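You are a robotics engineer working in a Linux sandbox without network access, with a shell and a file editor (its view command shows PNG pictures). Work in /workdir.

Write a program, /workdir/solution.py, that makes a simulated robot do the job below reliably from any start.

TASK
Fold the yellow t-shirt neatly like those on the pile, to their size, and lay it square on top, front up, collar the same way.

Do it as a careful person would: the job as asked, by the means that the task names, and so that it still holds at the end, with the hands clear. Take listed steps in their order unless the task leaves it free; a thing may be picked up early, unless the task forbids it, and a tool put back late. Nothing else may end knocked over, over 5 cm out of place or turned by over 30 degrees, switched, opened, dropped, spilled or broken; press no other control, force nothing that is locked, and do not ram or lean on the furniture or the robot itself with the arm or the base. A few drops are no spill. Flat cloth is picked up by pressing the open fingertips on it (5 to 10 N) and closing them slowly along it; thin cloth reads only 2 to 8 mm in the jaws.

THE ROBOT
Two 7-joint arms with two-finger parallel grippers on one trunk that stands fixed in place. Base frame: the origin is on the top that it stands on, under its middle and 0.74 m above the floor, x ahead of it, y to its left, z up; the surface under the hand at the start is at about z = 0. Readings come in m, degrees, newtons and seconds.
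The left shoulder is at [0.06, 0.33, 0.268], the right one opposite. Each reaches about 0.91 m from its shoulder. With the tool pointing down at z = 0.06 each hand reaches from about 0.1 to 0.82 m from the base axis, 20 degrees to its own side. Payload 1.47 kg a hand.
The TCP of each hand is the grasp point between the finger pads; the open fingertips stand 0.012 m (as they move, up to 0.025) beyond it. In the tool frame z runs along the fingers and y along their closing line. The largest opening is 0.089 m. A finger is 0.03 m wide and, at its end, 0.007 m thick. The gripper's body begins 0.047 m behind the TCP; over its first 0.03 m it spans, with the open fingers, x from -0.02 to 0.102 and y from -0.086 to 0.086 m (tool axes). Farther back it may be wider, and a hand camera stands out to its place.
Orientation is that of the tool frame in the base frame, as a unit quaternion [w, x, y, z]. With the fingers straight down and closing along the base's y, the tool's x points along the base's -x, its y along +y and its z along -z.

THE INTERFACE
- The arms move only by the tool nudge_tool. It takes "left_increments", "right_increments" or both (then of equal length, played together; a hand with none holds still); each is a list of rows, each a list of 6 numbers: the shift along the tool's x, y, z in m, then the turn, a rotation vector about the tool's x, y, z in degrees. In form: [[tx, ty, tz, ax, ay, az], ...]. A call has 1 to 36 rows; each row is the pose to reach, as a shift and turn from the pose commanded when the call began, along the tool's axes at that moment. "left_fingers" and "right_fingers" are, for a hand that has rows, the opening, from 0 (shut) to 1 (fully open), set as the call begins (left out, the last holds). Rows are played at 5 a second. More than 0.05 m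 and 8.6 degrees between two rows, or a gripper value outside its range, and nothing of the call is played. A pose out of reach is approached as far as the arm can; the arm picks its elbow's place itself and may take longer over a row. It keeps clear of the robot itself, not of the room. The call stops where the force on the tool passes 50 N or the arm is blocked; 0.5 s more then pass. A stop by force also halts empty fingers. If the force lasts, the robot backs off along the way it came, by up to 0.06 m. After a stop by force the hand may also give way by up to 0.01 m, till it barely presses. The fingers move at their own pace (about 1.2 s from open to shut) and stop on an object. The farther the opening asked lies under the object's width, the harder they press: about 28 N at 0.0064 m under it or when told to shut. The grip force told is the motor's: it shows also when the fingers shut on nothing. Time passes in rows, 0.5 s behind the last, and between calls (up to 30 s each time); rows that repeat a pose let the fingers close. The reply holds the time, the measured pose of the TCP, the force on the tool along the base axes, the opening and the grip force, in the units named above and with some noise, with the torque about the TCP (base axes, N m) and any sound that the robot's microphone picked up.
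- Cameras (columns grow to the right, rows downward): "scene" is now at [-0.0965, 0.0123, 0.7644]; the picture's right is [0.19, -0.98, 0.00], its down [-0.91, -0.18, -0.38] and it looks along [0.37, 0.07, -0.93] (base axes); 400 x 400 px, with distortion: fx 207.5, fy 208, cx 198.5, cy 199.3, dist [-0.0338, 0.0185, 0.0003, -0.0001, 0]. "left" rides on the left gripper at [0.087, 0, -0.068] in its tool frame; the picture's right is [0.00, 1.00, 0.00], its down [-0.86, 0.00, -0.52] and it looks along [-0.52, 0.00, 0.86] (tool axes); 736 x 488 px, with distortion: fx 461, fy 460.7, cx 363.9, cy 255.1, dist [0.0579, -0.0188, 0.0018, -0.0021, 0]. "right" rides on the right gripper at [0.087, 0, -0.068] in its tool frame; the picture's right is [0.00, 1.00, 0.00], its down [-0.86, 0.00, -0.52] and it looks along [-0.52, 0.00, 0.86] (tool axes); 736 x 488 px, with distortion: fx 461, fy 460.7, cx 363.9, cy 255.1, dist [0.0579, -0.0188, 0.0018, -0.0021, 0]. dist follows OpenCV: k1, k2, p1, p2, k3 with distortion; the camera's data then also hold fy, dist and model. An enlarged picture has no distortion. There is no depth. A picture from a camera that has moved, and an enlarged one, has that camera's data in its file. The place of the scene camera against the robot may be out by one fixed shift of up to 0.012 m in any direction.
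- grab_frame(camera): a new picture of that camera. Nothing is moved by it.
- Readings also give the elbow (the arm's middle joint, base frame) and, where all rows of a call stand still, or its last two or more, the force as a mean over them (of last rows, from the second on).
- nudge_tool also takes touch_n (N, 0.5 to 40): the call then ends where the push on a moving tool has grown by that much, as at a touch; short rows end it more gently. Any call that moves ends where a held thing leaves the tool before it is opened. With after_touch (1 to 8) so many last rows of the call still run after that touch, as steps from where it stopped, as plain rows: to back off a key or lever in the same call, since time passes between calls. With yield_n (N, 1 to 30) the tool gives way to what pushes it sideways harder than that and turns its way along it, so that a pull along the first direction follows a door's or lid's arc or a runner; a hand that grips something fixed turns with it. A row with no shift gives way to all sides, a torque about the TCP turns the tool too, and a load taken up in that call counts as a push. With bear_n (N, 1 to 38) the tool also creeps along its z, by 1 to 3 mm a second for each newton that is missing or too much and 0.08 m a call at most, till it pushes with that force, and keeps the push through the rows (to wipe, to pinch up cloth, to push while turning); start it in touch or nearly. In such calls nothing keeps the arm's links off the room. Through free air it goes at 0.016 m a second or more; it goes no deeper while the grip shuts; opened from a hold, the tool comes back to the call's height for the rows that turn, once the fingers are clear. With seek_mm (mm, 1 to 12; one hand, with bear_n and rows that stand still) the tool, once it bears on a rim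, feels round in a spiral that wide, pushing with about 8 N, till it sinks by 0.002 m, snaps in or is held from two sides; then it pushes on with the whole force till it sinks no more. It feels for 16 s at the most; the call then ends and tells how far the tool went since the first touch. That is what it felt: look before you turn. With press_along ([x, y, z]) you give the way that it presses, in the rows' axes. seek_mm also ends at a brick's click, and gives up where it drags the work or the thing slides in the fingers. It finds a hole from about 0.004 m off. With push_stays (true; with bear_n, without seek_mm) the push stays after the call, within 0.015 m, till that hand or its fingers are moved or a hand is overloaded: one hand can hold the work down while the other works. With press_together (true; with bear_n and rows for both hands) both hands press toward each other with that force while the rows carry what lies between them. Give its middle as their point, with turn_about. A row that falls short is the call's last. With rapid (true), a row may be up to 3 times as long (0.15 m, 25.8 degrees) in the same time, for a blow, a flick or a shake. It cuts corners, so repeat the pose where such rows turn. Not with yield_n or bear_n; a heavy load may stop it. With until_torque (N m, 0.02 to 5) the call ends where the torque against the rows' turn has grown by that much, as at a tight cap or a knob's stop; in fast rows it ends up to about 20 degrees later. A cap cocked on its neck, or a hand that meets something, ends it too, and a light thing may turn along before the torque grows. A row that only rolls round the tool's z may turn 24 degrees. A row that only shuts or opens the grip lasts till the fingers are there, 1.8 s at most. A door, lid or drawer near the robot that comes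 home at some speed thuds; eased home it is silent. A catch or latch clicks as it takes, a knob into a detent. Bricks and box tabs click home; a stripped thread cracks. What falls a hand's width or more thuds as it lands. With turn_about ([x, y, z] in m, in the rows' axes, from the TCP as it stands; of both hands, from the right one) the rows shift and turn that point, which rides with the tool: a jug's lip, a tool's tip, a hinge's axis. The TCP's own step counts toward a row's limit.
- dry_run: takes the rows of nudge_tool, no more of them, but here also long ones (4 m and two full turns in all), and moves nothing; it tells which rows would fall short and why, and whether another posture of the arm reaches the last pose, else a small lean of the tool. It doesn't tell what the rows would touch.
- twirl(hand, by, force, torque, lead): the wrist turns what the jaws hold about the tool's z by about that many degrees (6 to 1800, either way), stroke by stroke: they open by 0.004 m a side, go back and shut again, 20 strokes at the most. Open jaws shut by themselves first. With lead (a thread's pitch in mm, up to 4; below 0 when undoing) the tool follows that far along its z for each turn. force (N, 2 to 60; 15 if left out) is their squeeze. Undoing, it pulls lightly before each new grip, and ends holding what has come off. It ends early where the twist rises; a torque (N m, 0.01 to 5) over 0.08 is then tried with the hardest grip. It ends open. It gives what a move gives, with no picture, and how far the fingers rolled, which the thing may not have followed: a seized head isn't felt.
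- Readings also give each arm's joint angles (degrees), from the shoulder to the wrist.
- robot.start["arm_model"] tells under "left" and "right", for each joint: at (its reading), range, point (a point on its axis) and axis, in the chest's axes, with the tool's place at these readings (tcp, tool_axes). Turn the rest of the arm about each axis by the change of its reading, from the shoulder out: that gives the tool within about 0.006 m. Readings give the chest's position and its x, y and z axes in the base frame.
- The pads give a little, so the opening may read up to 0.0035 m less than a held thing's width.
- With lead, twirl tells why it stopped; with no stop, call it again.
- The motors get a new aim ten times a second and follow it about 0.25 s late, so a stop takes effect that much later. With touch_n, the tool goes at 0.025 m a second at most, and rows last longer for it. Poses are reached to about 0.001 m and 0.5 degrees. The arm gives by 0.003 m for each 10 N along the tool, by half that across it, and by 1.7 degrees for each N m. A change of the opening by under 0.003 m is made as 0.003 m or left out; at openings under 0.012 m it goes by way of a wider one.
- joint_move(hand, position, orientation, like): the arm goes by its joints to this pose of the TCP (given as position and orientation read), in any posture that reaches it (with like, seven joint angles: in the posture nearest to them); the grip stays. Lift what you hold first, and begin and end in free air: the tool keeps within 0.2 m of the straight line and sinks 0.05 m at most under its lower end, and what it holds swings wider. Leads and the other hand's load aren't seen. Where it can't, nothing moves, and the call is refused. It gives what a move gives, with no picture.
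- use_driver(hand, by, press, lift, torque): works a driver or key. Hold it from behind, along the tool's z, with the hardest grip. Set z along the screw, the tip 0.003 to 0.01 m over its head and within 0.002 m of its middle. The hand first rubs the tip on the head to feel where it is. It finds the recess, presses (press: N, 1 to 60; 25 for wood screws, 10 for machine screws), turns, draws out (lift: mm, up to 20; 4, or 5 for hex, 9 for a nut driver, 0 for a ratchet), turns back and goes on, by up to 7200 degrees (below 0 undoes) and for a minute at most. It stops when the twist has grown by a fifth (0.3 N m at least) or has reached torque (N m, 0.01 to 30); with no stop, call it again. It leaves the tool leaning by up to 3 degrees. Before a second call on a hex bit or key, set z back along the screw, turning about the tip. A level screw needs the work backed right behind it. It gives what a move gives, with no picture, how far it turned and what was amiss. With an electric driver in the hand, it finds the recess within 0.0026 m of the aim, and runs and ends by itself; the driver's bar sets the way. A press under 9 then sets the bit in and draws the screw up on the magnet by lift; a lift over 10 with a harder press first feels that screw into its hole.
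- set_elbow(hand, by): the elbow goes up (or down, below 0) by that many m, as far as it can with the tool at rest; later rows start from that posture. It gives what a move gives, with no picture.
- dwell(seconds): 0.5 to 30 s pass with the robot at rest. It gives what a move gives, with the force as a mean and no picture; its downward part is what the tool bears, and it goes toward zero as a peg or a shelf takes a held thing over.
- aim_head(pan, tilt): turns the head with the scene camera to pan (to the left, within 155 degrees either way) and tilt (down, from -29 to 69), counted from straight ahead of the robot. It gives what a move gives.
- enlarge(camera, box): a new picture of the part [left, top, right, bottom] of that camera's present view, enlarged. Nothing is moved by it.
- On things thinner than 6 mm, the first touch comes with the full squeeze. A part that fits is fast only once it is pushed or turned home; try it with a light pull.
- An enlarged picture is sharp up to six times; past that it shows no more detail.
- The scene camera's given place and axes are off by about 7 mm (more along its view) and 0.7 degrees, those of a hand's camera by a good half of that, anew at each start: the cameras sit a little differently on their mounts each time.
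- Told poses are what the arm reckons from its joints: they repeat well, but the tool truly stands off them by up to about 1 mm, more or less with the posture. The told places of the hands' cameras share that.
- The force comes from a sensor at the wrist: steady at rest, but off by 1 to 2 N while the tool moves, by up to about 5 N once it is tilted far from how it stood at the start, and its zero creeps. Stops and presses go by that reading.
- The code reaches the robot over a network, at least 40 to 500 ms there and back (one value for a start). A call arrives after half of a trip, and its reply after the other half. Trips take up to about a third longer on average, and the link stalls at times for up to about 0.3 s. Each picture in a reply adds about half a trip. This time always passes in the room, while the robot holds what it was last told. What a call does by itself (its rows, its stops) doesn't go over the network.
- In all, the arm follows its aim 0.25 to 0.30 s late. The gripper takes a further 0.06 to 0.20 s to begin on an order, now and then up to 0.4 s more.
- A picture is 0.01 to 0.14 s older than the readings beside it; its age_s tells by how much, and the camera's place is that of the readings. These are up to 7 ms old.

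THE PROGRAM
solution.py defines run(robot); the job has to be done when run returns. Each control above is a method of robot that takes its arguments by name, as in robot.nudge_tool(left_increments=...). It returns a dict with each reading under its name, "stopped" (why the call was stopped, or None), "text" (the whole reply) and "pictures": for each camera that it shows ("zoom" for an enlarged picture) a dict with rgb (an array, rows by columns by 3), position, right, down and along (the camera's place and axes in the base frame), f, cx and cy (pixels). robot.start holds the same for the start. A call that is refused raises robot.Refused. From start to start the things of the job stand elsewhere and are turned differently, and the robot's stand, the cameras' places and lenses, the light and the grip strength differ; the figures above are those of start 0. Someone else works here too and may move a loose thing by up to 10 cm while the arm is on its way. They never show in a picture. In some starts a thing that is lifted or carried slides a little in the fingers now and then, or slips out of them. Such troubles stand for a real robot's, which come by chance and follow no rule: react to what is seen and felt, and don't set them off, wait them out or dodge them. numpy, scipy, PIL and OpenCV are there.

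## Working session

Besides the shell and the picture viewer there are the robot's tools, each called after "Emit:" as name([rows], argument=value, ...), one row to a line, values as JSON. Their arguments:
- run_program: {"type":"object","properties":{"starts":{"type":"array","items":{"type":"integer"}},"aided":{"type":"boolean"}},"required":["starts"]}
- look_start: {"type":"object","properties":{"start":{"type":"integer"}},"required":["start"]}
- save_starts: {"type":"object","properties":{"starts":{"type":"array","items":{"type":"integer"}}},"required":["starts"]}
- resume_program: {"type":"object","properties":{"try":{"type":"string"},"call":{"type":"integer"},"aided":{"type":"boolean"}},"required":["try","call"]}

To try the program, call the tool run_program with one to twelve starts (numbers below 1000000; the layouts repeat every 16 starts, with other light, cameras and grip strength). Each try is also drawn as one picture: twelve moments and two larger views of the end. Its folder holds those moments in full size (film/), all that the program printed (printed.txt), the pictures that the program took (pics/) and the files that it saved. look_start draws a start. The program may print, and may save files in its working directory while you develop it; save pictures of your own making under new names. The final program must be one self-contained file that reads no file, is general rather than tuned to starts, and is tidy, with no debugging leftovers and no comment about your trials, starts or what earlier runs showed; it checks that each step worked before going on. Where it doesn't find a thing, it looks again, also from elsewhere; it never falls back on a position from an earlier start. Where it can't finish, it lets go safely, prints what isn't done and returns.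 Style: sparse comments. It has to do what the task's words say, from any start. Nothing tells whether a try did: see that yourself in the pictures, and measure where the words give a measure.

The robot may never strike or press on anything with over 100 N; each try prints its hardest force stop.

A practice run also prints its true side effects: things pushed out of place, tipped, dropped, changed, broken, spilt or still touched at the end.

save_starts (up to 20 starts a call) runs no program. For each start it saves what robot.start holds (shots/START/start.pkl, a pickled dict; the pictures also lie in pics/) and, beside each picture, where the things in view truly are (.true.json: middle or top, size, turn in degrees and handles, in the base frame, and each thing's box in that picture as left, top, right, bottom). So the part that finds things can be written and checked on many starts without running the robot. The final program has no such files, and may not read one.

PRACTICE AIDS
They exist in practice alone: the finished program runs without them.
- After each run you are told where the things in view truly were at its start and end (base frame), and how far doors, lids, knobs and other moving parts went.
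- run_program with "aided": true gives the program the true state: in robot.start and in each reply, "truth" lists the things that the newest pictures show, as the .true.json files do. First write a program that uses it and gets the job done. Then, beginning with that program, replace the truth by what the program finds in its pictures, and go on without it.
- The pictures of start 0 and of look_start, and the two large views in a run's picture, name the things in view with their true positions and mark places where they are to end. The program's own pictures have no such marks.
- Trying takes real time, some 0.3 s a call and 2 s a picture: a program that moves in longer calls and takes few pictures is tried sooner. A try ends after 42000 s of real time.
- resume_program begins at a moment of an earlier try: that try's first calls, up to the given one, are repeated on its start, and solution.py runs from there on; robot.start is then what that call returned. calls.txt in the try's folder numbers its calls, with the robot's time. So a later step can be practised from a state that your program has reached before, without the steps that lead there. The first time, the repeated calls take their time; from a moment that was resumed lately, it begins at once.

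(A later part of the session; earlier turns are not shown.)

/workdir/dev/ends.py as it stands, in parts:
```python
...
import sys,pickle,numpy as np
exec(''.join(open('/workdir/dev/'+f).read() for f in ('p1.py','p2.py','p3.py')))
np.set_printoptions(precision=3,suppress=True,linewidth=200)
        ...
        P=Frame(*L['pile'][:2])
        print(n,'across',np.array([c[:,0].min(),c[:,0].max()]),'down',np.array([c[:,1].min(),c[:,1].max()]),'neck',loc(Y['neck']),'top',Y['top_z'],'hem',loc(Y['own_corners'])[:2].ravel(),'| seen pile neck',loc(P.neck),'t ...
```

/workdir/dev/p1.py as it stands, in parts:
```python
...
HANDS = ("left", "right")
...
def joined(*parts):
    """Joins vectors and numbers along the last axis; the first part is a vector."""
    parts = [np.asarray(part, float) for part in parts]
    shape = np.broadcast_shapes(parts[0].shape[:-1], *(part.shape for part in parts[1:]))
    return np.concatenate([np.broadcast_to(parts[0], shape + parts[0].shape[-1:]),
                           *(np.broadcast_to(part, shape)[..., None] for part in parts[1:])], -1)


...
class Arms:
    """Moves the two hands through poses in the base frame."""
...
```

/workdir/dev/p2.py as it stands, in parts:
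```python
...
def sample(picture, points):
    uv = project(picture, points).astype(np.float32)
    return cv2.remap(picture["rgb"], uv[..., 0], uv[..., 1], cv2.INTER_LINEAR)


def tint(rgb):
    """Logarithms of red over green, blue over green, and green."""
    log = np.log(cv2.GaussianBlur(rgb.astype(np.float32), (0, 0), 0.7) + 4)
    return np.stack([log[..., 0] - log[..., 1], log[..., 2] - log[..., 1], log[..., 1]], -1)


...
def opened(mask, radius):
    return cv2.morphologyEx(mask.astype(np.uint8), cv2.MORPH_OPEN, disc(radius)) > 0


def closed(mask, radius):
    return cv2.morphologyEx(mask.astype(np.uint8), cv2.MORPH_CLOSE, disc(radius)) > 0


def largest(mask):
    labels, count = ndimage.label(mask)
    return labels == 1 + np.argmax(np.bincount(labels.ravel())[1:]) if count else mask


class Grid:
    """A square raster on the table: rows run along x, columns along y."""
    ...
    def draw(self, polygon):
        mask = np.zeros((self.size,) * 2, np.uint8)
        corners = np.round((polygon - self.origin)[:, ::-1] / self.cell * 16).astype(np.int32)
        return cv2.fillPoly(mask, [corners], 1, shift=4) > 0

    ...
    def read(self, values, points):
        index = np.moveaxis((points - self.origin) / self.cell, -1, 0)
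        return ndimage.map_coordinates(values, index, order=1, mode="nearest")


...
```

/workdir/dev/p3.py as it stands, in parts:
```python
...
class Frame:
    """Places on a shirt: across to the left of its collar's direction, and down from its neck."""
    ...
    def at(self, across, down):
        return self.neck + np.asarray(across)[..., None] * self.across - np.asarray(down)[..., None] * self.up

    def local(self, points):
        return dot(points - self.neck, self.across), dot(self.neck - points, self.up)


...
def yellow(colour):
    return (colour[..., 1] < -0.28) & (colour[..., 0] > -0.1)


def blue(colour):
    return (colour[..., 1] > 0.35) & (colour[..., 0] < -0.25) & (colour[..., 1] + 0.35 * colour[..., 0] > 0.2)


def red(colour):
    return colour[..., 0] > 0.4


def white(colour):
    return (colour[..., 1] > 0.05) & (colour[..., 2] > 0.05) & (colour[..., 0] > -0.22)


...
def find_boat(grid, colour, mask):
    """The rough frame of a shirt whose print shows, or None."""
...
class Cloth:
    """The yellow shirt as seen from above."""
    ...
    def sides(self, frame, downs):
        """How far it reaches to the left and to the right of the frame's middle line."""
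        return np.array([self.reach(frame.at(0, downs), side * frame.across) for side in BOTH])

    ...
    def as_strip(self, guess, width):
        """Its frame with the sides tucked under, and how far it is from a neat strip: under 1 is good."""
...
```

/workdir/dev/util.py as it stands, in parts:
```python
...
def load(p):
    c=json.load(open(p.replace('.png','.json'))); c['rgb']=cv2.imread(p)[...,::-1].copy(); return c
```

View /tmp/m2.png

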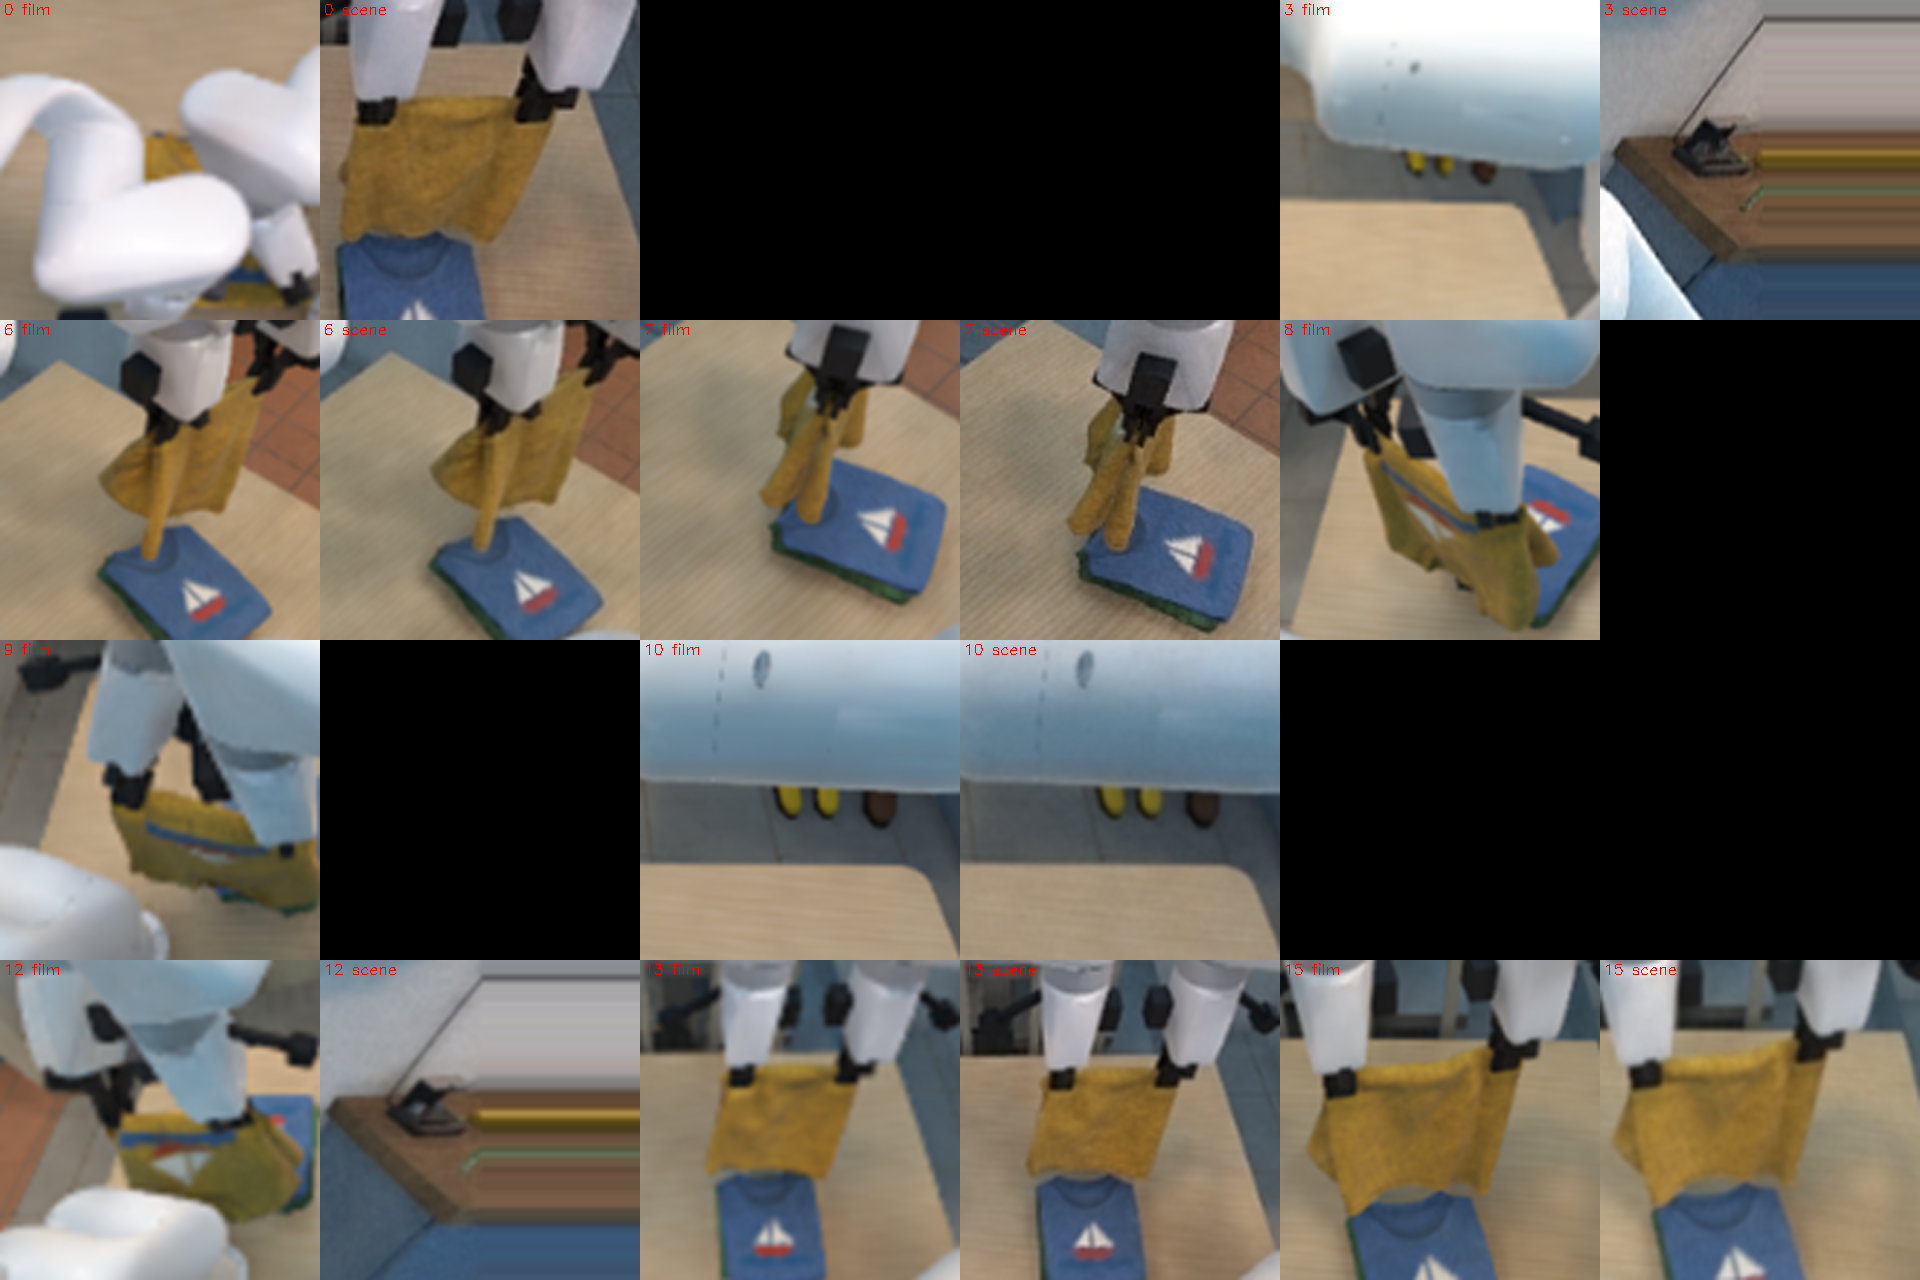

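```bash
cd /workdir; cat > /tmp/z.py <<'E'
import sys,pickle,cv2,numpy as np
exec(''.join(open('/workdir/dev/'+f).read() for f in ('p1.py','p2.py','p3.py')))
ims=[]
for n in [0,6,7,13,15,3,9,10]:
    D=pickle.load(open(f'/workdir/runs/014_start{n}/data.pkl','rb'))
    L=[l for l in D['looks'] if l['tag']=='strip'][0]; F=Frame(*L['frame'])
    U,V=np.meshgrid(np.linspace(.13,-.13,780),np.linspace(.36,.47,330))
    im=sample(L['picture'],joined(F.at(U,V),0.005)).copy(); im=np.clip(im*1.3,0,255).astype(np.uint8)
    for p in L['truth']['yellow']['own_corners'][:2]:
        u,v=F.local(np.array(p[:2])); cv2.circle(im,(int((.13-u)*3000),int((v-.36)*3000)),4,(0,160,0),-1)
    cv2.putText(im,f"{n} z "+str([p[2] for p in L['truth']['yellow']['own_corners']])+f" top {L['truth']['yellow']['top_z']}",(3,14),0,0.5,(255,0,0),1); ims.append(im)
cv2.imwrite('/tmp/m1.png',np.vstack([np.hstack(ims[i:i+2]) for i in range(0,8,2)])[...,::-1])
E
python3 /tmp/z.py; python3 - <<'E'
import pickle,numpy as np
np.set_printoptions(precision=3,suppress=True)
for n in [3,15,0]:
    D=pickle.load(open(f'/workdir/runs/014_start{n}/data.pkl','rb'))
    print(n,[(l['tag'],l['truth']['blue']['centre'][:2],l['truth']['blue']['yaw']) for l in D['looks'] if 'blue' in l['truth']])
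E
tail -32 runs/014_start0/log.txt | cut -c1-150
```

```text
3 [('start', [0.342, 0.227], 113.0), ('cuffs laid', [0.342, 0.227], 113.0), ('hem laid', [0.342, 0.227], 113.0), ('shoulders laid', [0.342, 0.227], 113.0), ('hang', [0.342, 0.227], 113.0), ('strip', [0.346, 0.233], 113.0), ('end', [0.346, 0.233], 113.0)]
15 [('start', [0.264, -0.048], -74.0), ('hang', [0.264, -0.048], -74.0), ('cuffs laid', [0.264, -0.048], -74.0), ('hem laid', [0.264, -0.048], -74.0), ('hang', [0.264, -0.048], -74.0), ('strip', [0.261, -0.068], -78.0), ('end', [0.261, -0.068], -78.0)]
0 [('start', [0.219, -0.158], -90.0), ('hang', [0.219, -0.158], -90.0), ('cuffs laid', [0.219, -0.158], -90.0), ('hem laid', [0.219, -0.158], -90.0), ('strip', [0.219, -0.158], -90.0), ('end', [0.219, -0.158], -90.0)]
   r 0.129 -0.238 0.060 h-80 l(-14,-21) F[-0.8, -0.6, 1.4] w0.0319 g0 q[56, -35, -2, 172, -1, 67, 136] sw0.01 ex-0.01
#112 {} rows=2 t=228.2 real=4996 
   l 0.105 -0.079 0.065 h72 l(6,-0) F[-0.3, -0.3, 0.3] w0.0316 g0 q[51, 2, 34, 140, -12, 37, 167] sw0.01 ex0.07
   r 0.106 -0.237 0.063 h-72 l(-19,-24) F[1.1, -0.4, 1.3] w0.0325 g0 q[59, -30, -3, 170, 1, 70, 128] sw0.01 ex0.01
#113 {} rows=2 t=229.3 real=5029 
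   l 0.082 -0.079 0.068 h71 l(4,1) F[-0.1, -0.4, 0.1] w0.0316 g0 q[53, 3, 35, 138, -9, 40, 166] sw0.01 ex0.07
   r 0.084 -0.238 0.068 h-67 l(-26,-29) F[0.1, -0.4, -0.5] w0.0319 g0 q[62, -23, -4, 167, 5, 74, 122] sw0.01 ex0.03
#114 {} rows=2 t=230.4 real=5056 
   l 0.083 -0.079 0.149 h71 l(3,0) F[-0.4, -0.5, 0.0] w0.0316 g0 q[52, -8, 35, 134, 2, 53, 156] sw0.03 ex0.03
   r 0.084 -0.239 0.150 h-64 l(-31,-32) F[0.0, -0.6, -0.1] w0.0319 g0 q[62, -28, -7, 157, 4, 95, 120] sw0.02 ex0.02
#115 {} rows=4 t=232.0 real=5060 
   l 0.180 0.047 0.206 h71 l(-0,-0) F[0.0, -0.5, 0.0] w0.0316 g0 q[50, -33, 14, 146, 8, 66, 129] sw0.05 ex-0.03
   r 0.084 -0.239 0.150 h-64 l(-31,-32) F[0.0, -0.7, -0.1] w0.0319 g0 q[62, -28, -7, 157, 4, 95, 120] sw0.02 ex0.02
#116 set_elbow left t=233.1 real=5063 
   l 0.180 0.046 0.206 h71 l(-0,0) F[-0.2, -0.5, 0.0] w0.0316 g0 q[50, -33, 14, 145, 8, 67, 129] sw0.05 ex-0.02
   r 0.084 -0.239 0.150 h-64 l(-31,-32) F[0.0, -0.6, -0.2] w0.0319 g0 q[62, -28, -7, 157, 4, 95, 120] sw0.02 ex0.02
#117 {} rows=3 t=235.2 real=5067 
   l 0.254 0.140 0.247 h70 l(-3,3) F[-0.3, -0.4, -0.1] w0.0316 g0 q[44, -37, 0, 141, 0, 80, 114] sw0.00 ex-0.04
   r 0.084 -0.239 0.150 h-64 l(-31,-32) F[-0.2, -0.6, -0.3] w0.0319 g0 q[62, -28, -7, 157, 4, 95, 120] sw0.02 ex0.02
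#118 {} rows=2 t=236.3 real=5069 
   l 0.302 0.205 0.275 h71 l(-4,2) F[-0.2, -0.2, -0.1] w0.0316 g0 q[39, -37, -8, 136, -4, 84, 103] sw0.03 ex-0.04
   r 0.084 -0.239 0.150 h-64 l(-31,-32) F[0.2, -0.7, -0.4] w0.0319 g0 q[62, -28, -7, 157, 4, 95, 120] sw0.02 ex0.02
#119 set_elbow left t=237.4 real=5071 
   l 0.302 0.204 0.274 h71 l(-4,2) F[-0.3, -0.3, -0.2] w0.0316 g0 q[39, -37, -8, 136, -5, 84, 104] sw0.03 ex-0.04
   r 0.084 -0.239 0.150 h-64 l(-31,-32) F[0.0, -0.5, -0.2] w0.0319 g0 q[62, -28, -7, 157, 4, 95, 120] sw0.02 ex0.02
#120 {} rows=4 t=238.9 real=5074 
   l 0.400 0.330 0.331 h70 l(-0,0) F[-0.3, -0.2, -0.3] w0.0316 g0 q[34, -29, -25, 120, -12, 87, 83] sw0.08 ex-0.01
   r 0.084 -0.239 0.150 h-64 l(-31,-32) F[-0.1, -0.6, -0.1] w0.0319 g0 q[62, -28, -7, 157, 4, 95, 120] sw0.02 ex0.02
#121 joint_move right t=241.9 real=5080 
   l 0.400 0.330 0.331 h70 l(-0,0) F[-0.3, -0.1, 0.1] w0.0316 g0 q[34, -29, -25, 120, -12, 87, 83] sw0.08 ex-0.01
   r 0.400 -0.329 0.330 h-67 l(0,0) F[-0.1, 0.0, -0.3] w0.0319 g0 q[0, -26, 0, 121, 0, 85, 67] sw0.00 ex-0.02
== end call 123 {'name': 'yellow t-shirt', 'centre': [0.188, -0.166, 0.053], 'corners': [[0.084, -0.263, 0.037], [0.281, -0.255, 0.044], [0.298, -0.06
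```

View /tmp/m1.png

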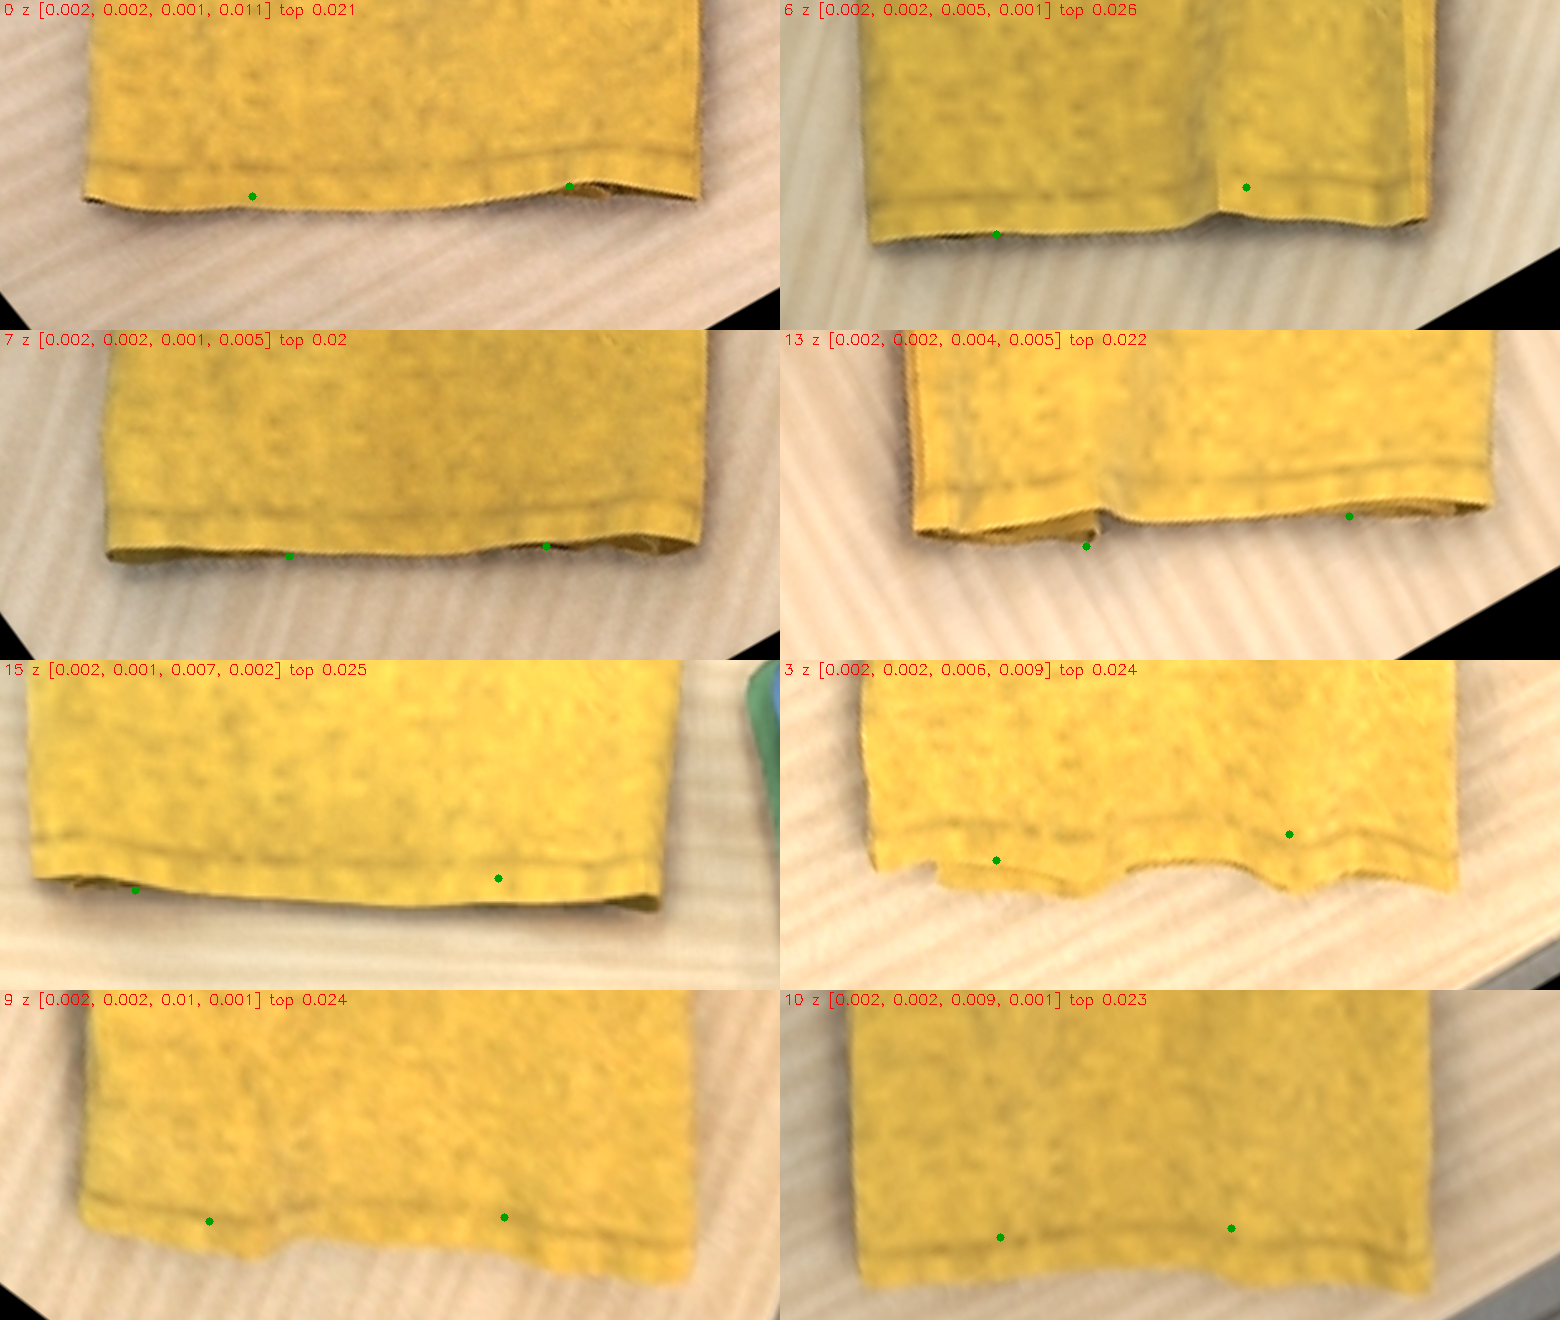

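View /workdir/runs/014_start11/film.png

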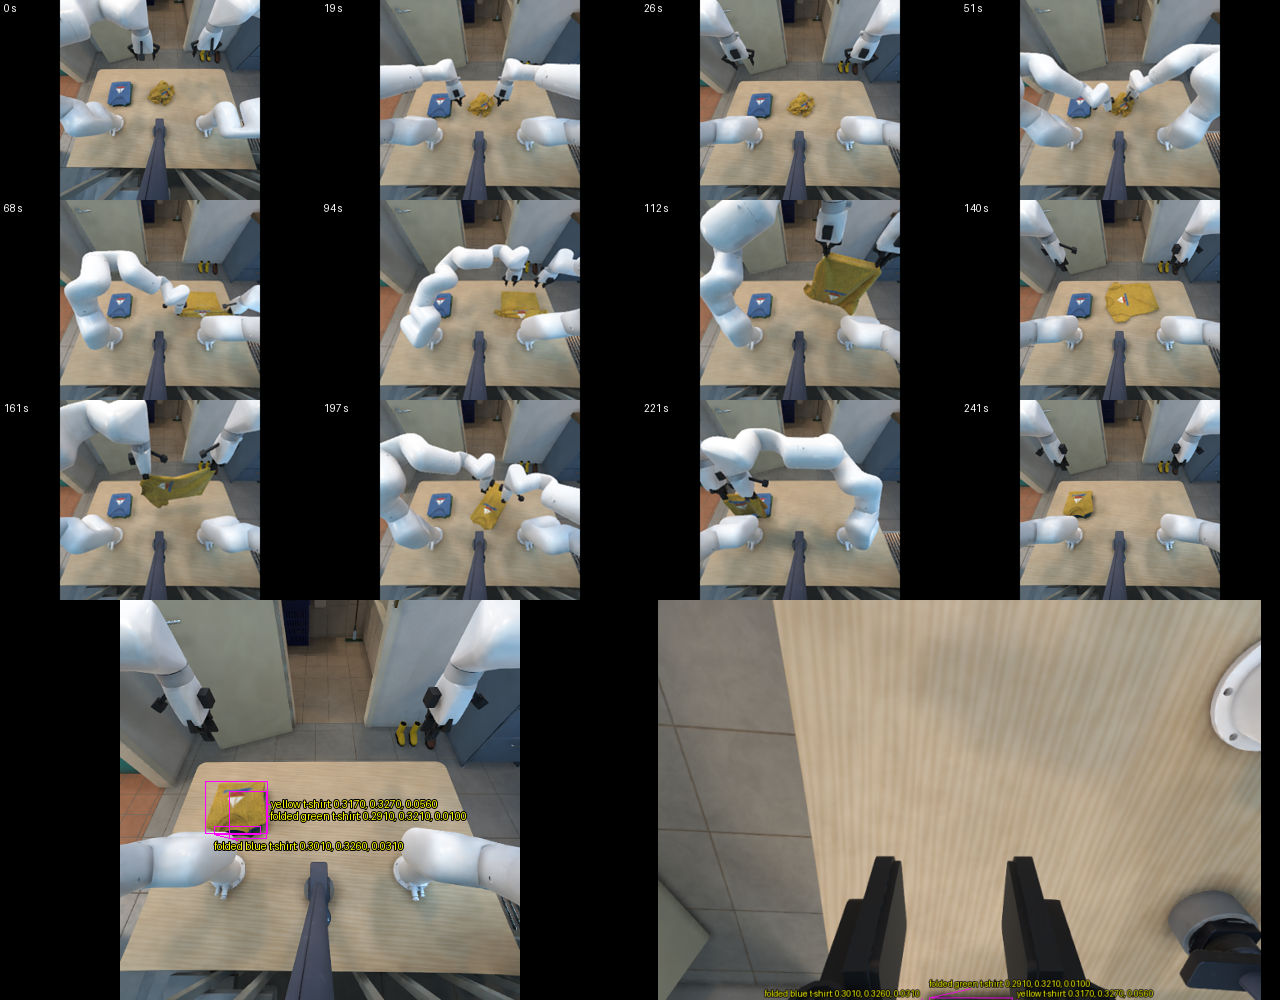

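```bash
cd /workdir; cat > dev/stk.py <<'E'
"""stk.py run starts: the last step against the truth"""
import sys,pickle,numpy as np
exec(''.join(open('/workdir/dev/'+f).read() for f in ('p1.py','p2.py','p3.py')))
np.set_printoptions(precision=3,suppress=True,linewidth=220)
class R: start=None
def poses(s):
    a=Arms(R,None); a.state=s; return a.poses()
for n in sys.argv[2:]:
    try: D=pickle.load(open(f'/workdir/runs/{sys.argv[1]}_start{n}/data.pkl','rb'))
    except Exception: continue
    C=D['calls']
    S=[l for l in D['looks'] if l['tag']=='strip']; E=[l for l in D['looks'] if l['tag']=='end']
    if not S or not E: continue
    S,E=S[-1],E[-1]
    k=max(i for i,c in enumerate(C) if c[1].get('left_fingers')==0 or c[1].get('right_fingers')==0)
    r=min(i for i,c in enumerate(C) if i>k and c[1].get('left_fingers'))
    p=np.array(list(poses(C[k][2]).values())); q=np.array(list(poses(C[r-1][2]).values()))
    Y=S['truth']['yellow']; neck=np.array(Y['neck'][:2]); hem=np.array(Y['own_corners'])[:2,:2]
    F=Frame(neck,S['frame'][1]); u,v=F.local(p[:,:2])
    B=E['truth']['blue']; P=Frame(B['centre'][:2],B['yaw']+90); Z=E['truth']['yellow']
    nu,nv=P.local(np.array(Z['neck'][:2])); hu,hv=P.local(q[:,:2])
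    print(n,'pinch across',u,'down',v,'hem',F.local(hem)[1],'w',[round(C[k][2][h+'_width']*1000,1) for h in HANDS],'| end hands',hu,hv,'lean',(q[:,4:]@P.up).round(0),(q[:,4:]@P.across).round(0),'neck %.3f %.3f'%(nu,nv),'hand-neck %.3f'%(hv.mean()-nv),'lost %.3f'%(v.mean()-(hv.mean()-nv)))
E
python3 dev/stk.py 014 0 1 3 6 7 8 9 10 11 12 13 15; grep -n "HALF\b\|PANEL =" dev/old/e7/p5.py dev/old/e7/e7.py | head
```

```text
0 pinch across [ 0.084 -0.072] down [0.209 0.211] hem [0.419 0.416] w [7.1, 7.1] | end hands [ 0.079 -0.08 ] [0.091 0.09 ] lean [ 10. -14.] [ -1. -21.] neck -0.016 -0.075 hand-neck 0.165 lost 0.044
1 pinch across [-0.079  0.07 ] down [0.216 0.215] hem [0.425 0.413] w [7.1, 7.1] | end hands [-0.077  0.072] [0.088 0.087] lean [26. 26.] [ 1. -0.] neck -0.005 -0.099 hand-neck 0.187 lost 0.029
3 pinch across [-0.079  0.063] down [0.219 0.213] hem [0.42  0.411] w [7.6, 6.7] | end hands [-0.074  0.069] [0.085 0.087] lean [10.  9.] [-0. -0.] neck 0.016 -0.101 hand-neck 0.187 lost 0.029
6 pinch across [ 0.086 -0.078] down [0.209 0.207] hem [0.426 0.411] w [6.9, 6.9] | end hands [ 0.078 -0.087] [0.088 0.088] lean [1. 4.] [-10.   1.] neck -0.011 -0.095 hand-neck 0.182 lost 0.025
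7 pinch across [ 0.072 -0.079] down [0.211 0.21 ] hem [0.422 0.418] w [7.2, 7.2] | end hands [ 0.073 -0.082] [0.088 0.085] lean [ 0. 29.] [-10.  12.] neck 0.003 -0.098 hand-neck 0.185 lost 0.026
8 pinch across [-0.088  0.072] down [0.216 0.217] hem [0.421 0.417] w [7.1, 7.1] | end hands [-0.083  0.08 ] [0.087 0.089] lean [9. 8.] [-0. -0.] neck 0.001 -0.102 hand-neck 0.190 lost 0.027
9 pinch across [-0.081  0.082] down [0.22  0.216] hem [0.419 0.417] w [6.9, 6.9] | end hands [-0.086  0.08 ] [0.086 0.09 ] lean [2. 2.] [0. 0.] neck -0.004 -0.106 hand-neck 0.194 lost 0.024
10 pinch across [-0.07   0.087] down [0.219 0.219] hem [0.421 0.418] w [6.7, 7.0] | end hands [-0.082  0.078] [0.085 0.086] lean [16. 14.] [-1.  0.] neck -0.015 -0.108 hand-neck 0.193 lost 0.026
11 pinch across [-0.071  0.08 ] down [0.219 0.214] hem [0.416 0.419] w [7.6, 7.9] | end hands [-0.079  0.074] [0.087 0.089] lean [13. 12.] [ 0. -1.] neck -0.006 -0.095 hand-neck 0.183 lost 0.033
12 pinch across [-0.08  0.06] down [0.219 0.217] hem [0.42  0.413] w [6.8, 6.8] | end hands [-0.075  0.067] [0.085 0.089] lean [24. 21.] [1. 1.] neck -0.005 -0.104 hand-neck 0.191 lost 0.027
13 pinch across [ 0.053 -0.093] down [0.214 0.213] hem [0.428 0.418] w [6.5, 7.1] | end hands [ 0.071 -0.077] [0.092 0.088] lean [  6. -12.] [ -2. -13.] neck 0.006 -0.086 hand-neck 0.176 lost 0.037
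15 pinch across [ 0.112 -0.065] down [0.207 0.209] hem [0.415 0.411] w [6.9, 7.5] | end hands [ 0.089 -0.09 ] [0.09  0.089] lean [9. 7.] [ -3. -13.] neck -0.033 -0.083 hand-neck 0.172 lost 0.036
dev/old/e7/e7.py:8:HALF, FOLD, LENGTH = 0.09, 0.226, 0.435
dev/old/e7/e7.py:64:        return np.minimum(*(either_order(T, f.at(s * HALF, hang - 0.04), f.at(s * HALF, hang - 0.41)) for s in (1, -1)))
dev/old/e7/e7.py:79:    panel = 2 * HALF - o3 / 2
dev/old/e7/e7.py:86:        spots = np.array([edge(cloth, E.at(side * HALF, 0.2), E.up) - 0.025 * E.up, edge(cloth, E.at(side * HALF, 0.2), -E.up) + 0.027 * E.up])
dev/old/e7/e7.py:103:    K = Frame(plan.frame.at(-side * E.local(spots.mean(0))[1], HALF - o3 / 2), plan.frame.heading - 90 * side)grep: dev/old/e7/p5.py: No such file or directory
```

```bash
cd /workdir; cat > dev/tck.py <<'E'
"""tck.py run starts: the tuck against the truth"""
import sys,pickle,numpy as np
exec(''.join(open('/workdir/dev/'+f).read() for f in ('p1.py','p2.py','p3.py')))
np.set_printoptions(precision=3,suppress=True,linewidth=250)
class R: start=None
def poses(s):
    a=Arms(R,None); a.state=s; return np.array(list(a.poses().values()))
def cloth_of(L,z):
    F=Frame(*L['frame']); grid=Grid(F.at(0,0.21),0.3,0.0015); colour=tint(sample(L['picture'],joined(grid.xy,z)))-L['wood']
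    plain=opened(yellow(colour)&grid.draw(L['table']),1); printed=closed(plain,20)&(red(colour)|blue(colour)|white(colour))
    mask=ndimage.binary_fill_holes(largest(closed(plain|opened(printed,2),3))); return Cloth(grid,mask,find_boat(grid,colour,mask))
for n in sys.argv[2:]:
    try: D=pickle.load(open(f'/workdir/runs/{sys.argv[1]}_start{n}/data.pkl','rb'))
    except Exception: continue
    C=D['calls']
    S=[l for l in D['looks'] if l['tag']=='strip']; E=[l for l in D['looks'] if l['tag']=='end']
    if not S or not E: continue
    S,E=S[-1],E[-1]
    shut=[i for i,c in enumerate(C) if c[1].get('left_fingers')==0 and c[1].get('right_fingers')==0 and 'bear_n' in c[1]]
    k=[i for i in shut if i<shut[-1]-5][-1]
    r=min(i for i,c in enumerate(C) if i>k and c[1].get('left_fingers') and 'bear_n' not in c[1])
    q=poses(C[r-1][2]); Y=S['truth']['yellow']; F=Frame(Y['neck'][:2],S['frame'][1]); u,v=F.local(q[:,:2]); side=np.sign(u.mean()); o=np.argsort(v)
    hu=F.local(np.array(Y['own_corners'])[:2,:2])[0]*side; hu=np.sort(hu)[::-1]
    B=E['truth']['blue']; P=Frame(B['centre'][:2],B['yaw']+90); eu=np.sort(P.local(np.array(E['truth']['yellow']['own_corners'])[:2,:2])[0]*side)[::-1]
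    out=[]
    for z in (0.006,0.014):
        c=cloth_of(S,z); f=c.as_strip(c.boat,0.189)[0]; out.append(F.local(f.neck)[1])
    s=c.sides(F,np.array([0.05,0.21,0.39]))[::int(side)]
    print(n,'side',side,'lean collar,hem',(-q[o,4:]@F.across*side).round(0),'w',np.array([C[r-1][2][h+'_width'] for h in HANDS])[o]*1000,'held',s[0],'far',s[1],'corners',hu,'end',eu,'tips',np.array(out))
E
python3 dev/tck.py 014 0 1 3 6 7 8 9 10 11 12 13 15;python3 dev/tck.py 013 0 1 2 3 4 5 6 7 14 15; sed -n 76,104p dev/old/e7/e7.py
```

```text
0 side 1.0 lean collar,hem [-0.  0.] w [4.  3.7] held [0.101 0.101 0.103] far [0.098 0.099 0.099] corners [ 0.054 -0.052] end [ 0.064 -0.067] tips [-0.014 -0.007]
1 side -1.0 lean collar,hem [2. 2.] w [3.6 3.6] held [0.1   0.097 0.102] far [0.094 0.097 0.098] corners [ 0.04  -0.054] end [ 0.034 -0.044] tips [-0.013 -0.014]
3 side -1.0 lean collar,hem [3. 2.] w [4.1 3.5] held [0.104 0.1   0.099] far [0.086 0.088 0.097] corners [ 0.046 -0.052] end [ 0.135 -0.07 ] tips [-0.012 -0.014]
6 side -1.0 lean collar,hem [16. 16.] w [3.9 4.4] held [0.092 0.104 0.097] far [0.101 0.106 0.091] corners [ 0.033 -0.051] end [ 0.074 -0.066] tips [-0.016 -0.009]
7 side 1.0 lean collar,hem [1. 1.] w [4. 4.] held [0.097 0.093 0.094] far [0.097 0.107 0.105] corners [ 0.036 -0.05 ] end [ 0.06 -0.05] tips [-0.013 -0.005]
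8 side -1.0 lean collar,hem [6. 6.] w [4.4 4.4] held [0.098 0.101 0.106] far [0.098 0.1   0.094] corners [ 0.062 -0.04 ] end [ 0.083 -0.063] tips [-0.012 -0.015]
9 side -1.0 lean collar,hem [4. 3.] w [3.6 4. ] held [0.101 0.096 0.094] far [0.103 0.109 0.108] corners [ 0.035 -0.063] end [ 0.103 -0.082] tips [-0.01  -0.012]
10 side -1.0 lean collar,hem [30. 22.] w [3.7 3.7] held [0.098 0.092 0.091] far [0.103 0.112 0.101] corners [ 0.026 -0.05 ] end [ 0.095 -0.062] tips [-0.01  -0.011]
11 side -1.0 lean collar,hem [30. 21.] w [3.6 4. ] held [0.096 0.093 0.094] far [0.101 0.104 0.106] corners [ 0.046 -0.05 ] end [ 0.044 -0.065] tips [-0.011 -0.014]
12 side -1.0 lean collar,hem [4. 4.] w [3.6 4. ] held [0.096 0.095 0.103] far [0.091 0.092 0.09 ] corners [ 0.055 -0.018] end [ 0.101 -0.066] tips [-0.01  -0.012]
13 side 1.0 lean collar,hem [30. 30.] w [3.7 4. ] held [0.076 0.079 0.079] far [0.114 0.111 0.114] corners [ 0.016 -0.072] end [ 0.083 -0.057] tips [-0.012 -0.004]
15 side -1.0 lean collar,hem [7. 0.] w [3.3 3.6] held [0.09  0.092 0.084] far [0.125 0.131 0.127] corners [ 0.026 -0.095] end [ 0.057 -0.093] tips [-0.015 -0.007]
0 side -1.0 lean collar,hem [-0. -0.] w [3.7 5.6] held [0.068 0.075 0.056] far [0.089 0.087 0.062] corners [ 0.016 -0.038] end [ 0.079 -0.014] tips [-0.013 -0.006]
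1 side -1.0 lean collar,hem [11.  9.] w [4.4 4.4] held [0.095 0.085 0.099] far [0.071 0.074 0.079] corners [0.058 0.001] end [ 0.05  -0.022] tips [-0.01  -0.012]
2 side -1.0 lean collar,hem [0. 0.] w [5.3 4.8] held [0.107 0.099 0.116] far [0.057 0.06  0.057] corners [0.074 0.027] end [ 0.058 -0.033] tips [-0.009 -0.01 ]
3 side -1.0 lean collar,hem [17. 14.] w [5.1 5.7] held [0.095 0.092 0.106] far [0.069 0.075 0.062] corners [0.077 0.015] end [ 0.072 -0.015] tips [-0.009 -0.011]
4 side -1.0 lean collar,hem [ 0. -0.] w [4.8 6.4] held [0.098 0.1   0.111] far [0.065 0.067 0.052] corners [0.091 0.023] end [ 0.033 -0.023] tips [-0.011 -0.013]
5 side -1.0 lean collar,hem [15.  9.] w [3.4 4.2] held [0.104 0.102 0.125] far [0.071 0.074 0.059] corners [0.103 0.032] end [ 0.097 -0.053] tips [-0.004 -0.005]
6 side -1.0 lean collar,hem [30. 30.] w [3.9 5.5] held [0.091 0.095 0.059] far [0.059 0.064 0.077] corners [ 0.036 -0.05 ] end [ 0.03  -0.053] tips [-0.013 -0.006]
7 side 1.0 lean collar,hem [ 8. 15.] w [3.6 4. ] held [0.094 0.083 0.098] far [0.061 0.069 0.067] corners [0.088 0.028] end [0.088 0.024] tips [-0.017 -0.009]
14 side -1.0 lean collar,hem [ 0. -0.] w [3.6 4.1] held [0.101 0.092 0.096] far [0.069 0.073 0.075] corners [0.053 0.022] end [ 0.078 -0.029] tips [-0.007 -0.009]
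15 side 1.0 lean collar,hem [-6. 15.] w [3.6 3.9] held [0.108 0.091 0.102] far [0.061 0.068 0.065] corners [0.07 0.03] end [ 0.107 -0.012] tips [-0.014 -0.007]
    # sides
    E = cloth.fit(F, SHIRT)
    log("fit", E.neck, E.heading)
    panel = 2 * HALF - o3 / 2
    s = [(0.16, panel + 0.16), (0.068, panel + 0.065), (-0.02, panel - 0.005), (0.04, panel - 0.025), (panel - 0.03, 0.04), (panel + 0.01, 0.014)]
    if deep: s[2:4] = [(-0.045, panel - 0.03), (0.03, panel - 0.035)]
    path = [(s[-1][0] - a, z) for a, z in s]
    frames, costs = placements(T, w.pile, np.array([(0.225, -0.025), (0.225, 0.2), (-0.225, 0.2), (-0.225, -0.025)]))
    plans = []
    for side in (1, -1):
        spots = np.array([edge(cloth, E.at(side * HALF, 0.2), E.up) - 0.025 * E.up, edge(cloth, E.at(side * HALF, 0.2), -E.up) + 0.027 * E.up])
        shift = FOLD - E.local(spots.mean(0))[1]
        def fold_grasp(f):
            ends = [f.at(side * shift, back) for back in (0.0, 0.144)]
            hemward = Frame(w.pile.at(0, FOLD - o4 / 2), w.pile.heading + 180)
            return np.minimum(*(grips(T, [line_between(*ends[::k], 0), *lines_along(hemward, -k * side, 0.144, pile_path(o4)[::3])])[1].min(-1) for k in (1, -1)))
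        plans.append((told("side", plan_lay(T, spots, side * E.across, [path[i] for i in (0, 2, 5)], frames, costs, fold_grasp)), side, spots))
    plan, side, spots = min(plans, key=lambda p: p[0].cost)
    w.pinch(plan, 0.012, o3, 0.0032)
    lines = lines_along(plan.frame, plan.facing, w.line()[4] + 0.003, path)
    w.lift(spots.mean(0) - 0.15 * side * E.across, panel + 0.2, lines[0])
    w.arms.stay(HANDS, 3)
    snap(w, "hang side")
    w.carry(lines[:3], step=0.02)
    snap(w, "hang reversal")
    w.carry(lines[3:], leans=np.outer([0, 0.7, 1], -tilt3 * plan.frame.up), step=0.02)
    w.let_go(away=(*(0.04 * plan.frame.up), 0.006), opening=0.025)
    K = Frame(plan.frame.at(-side * E.local(spots.mean(0))[1], HALF - o3 / 2), plan.frame.heading - 90 * side)
    cloth = see(w, "strip", K, STRIP)
```

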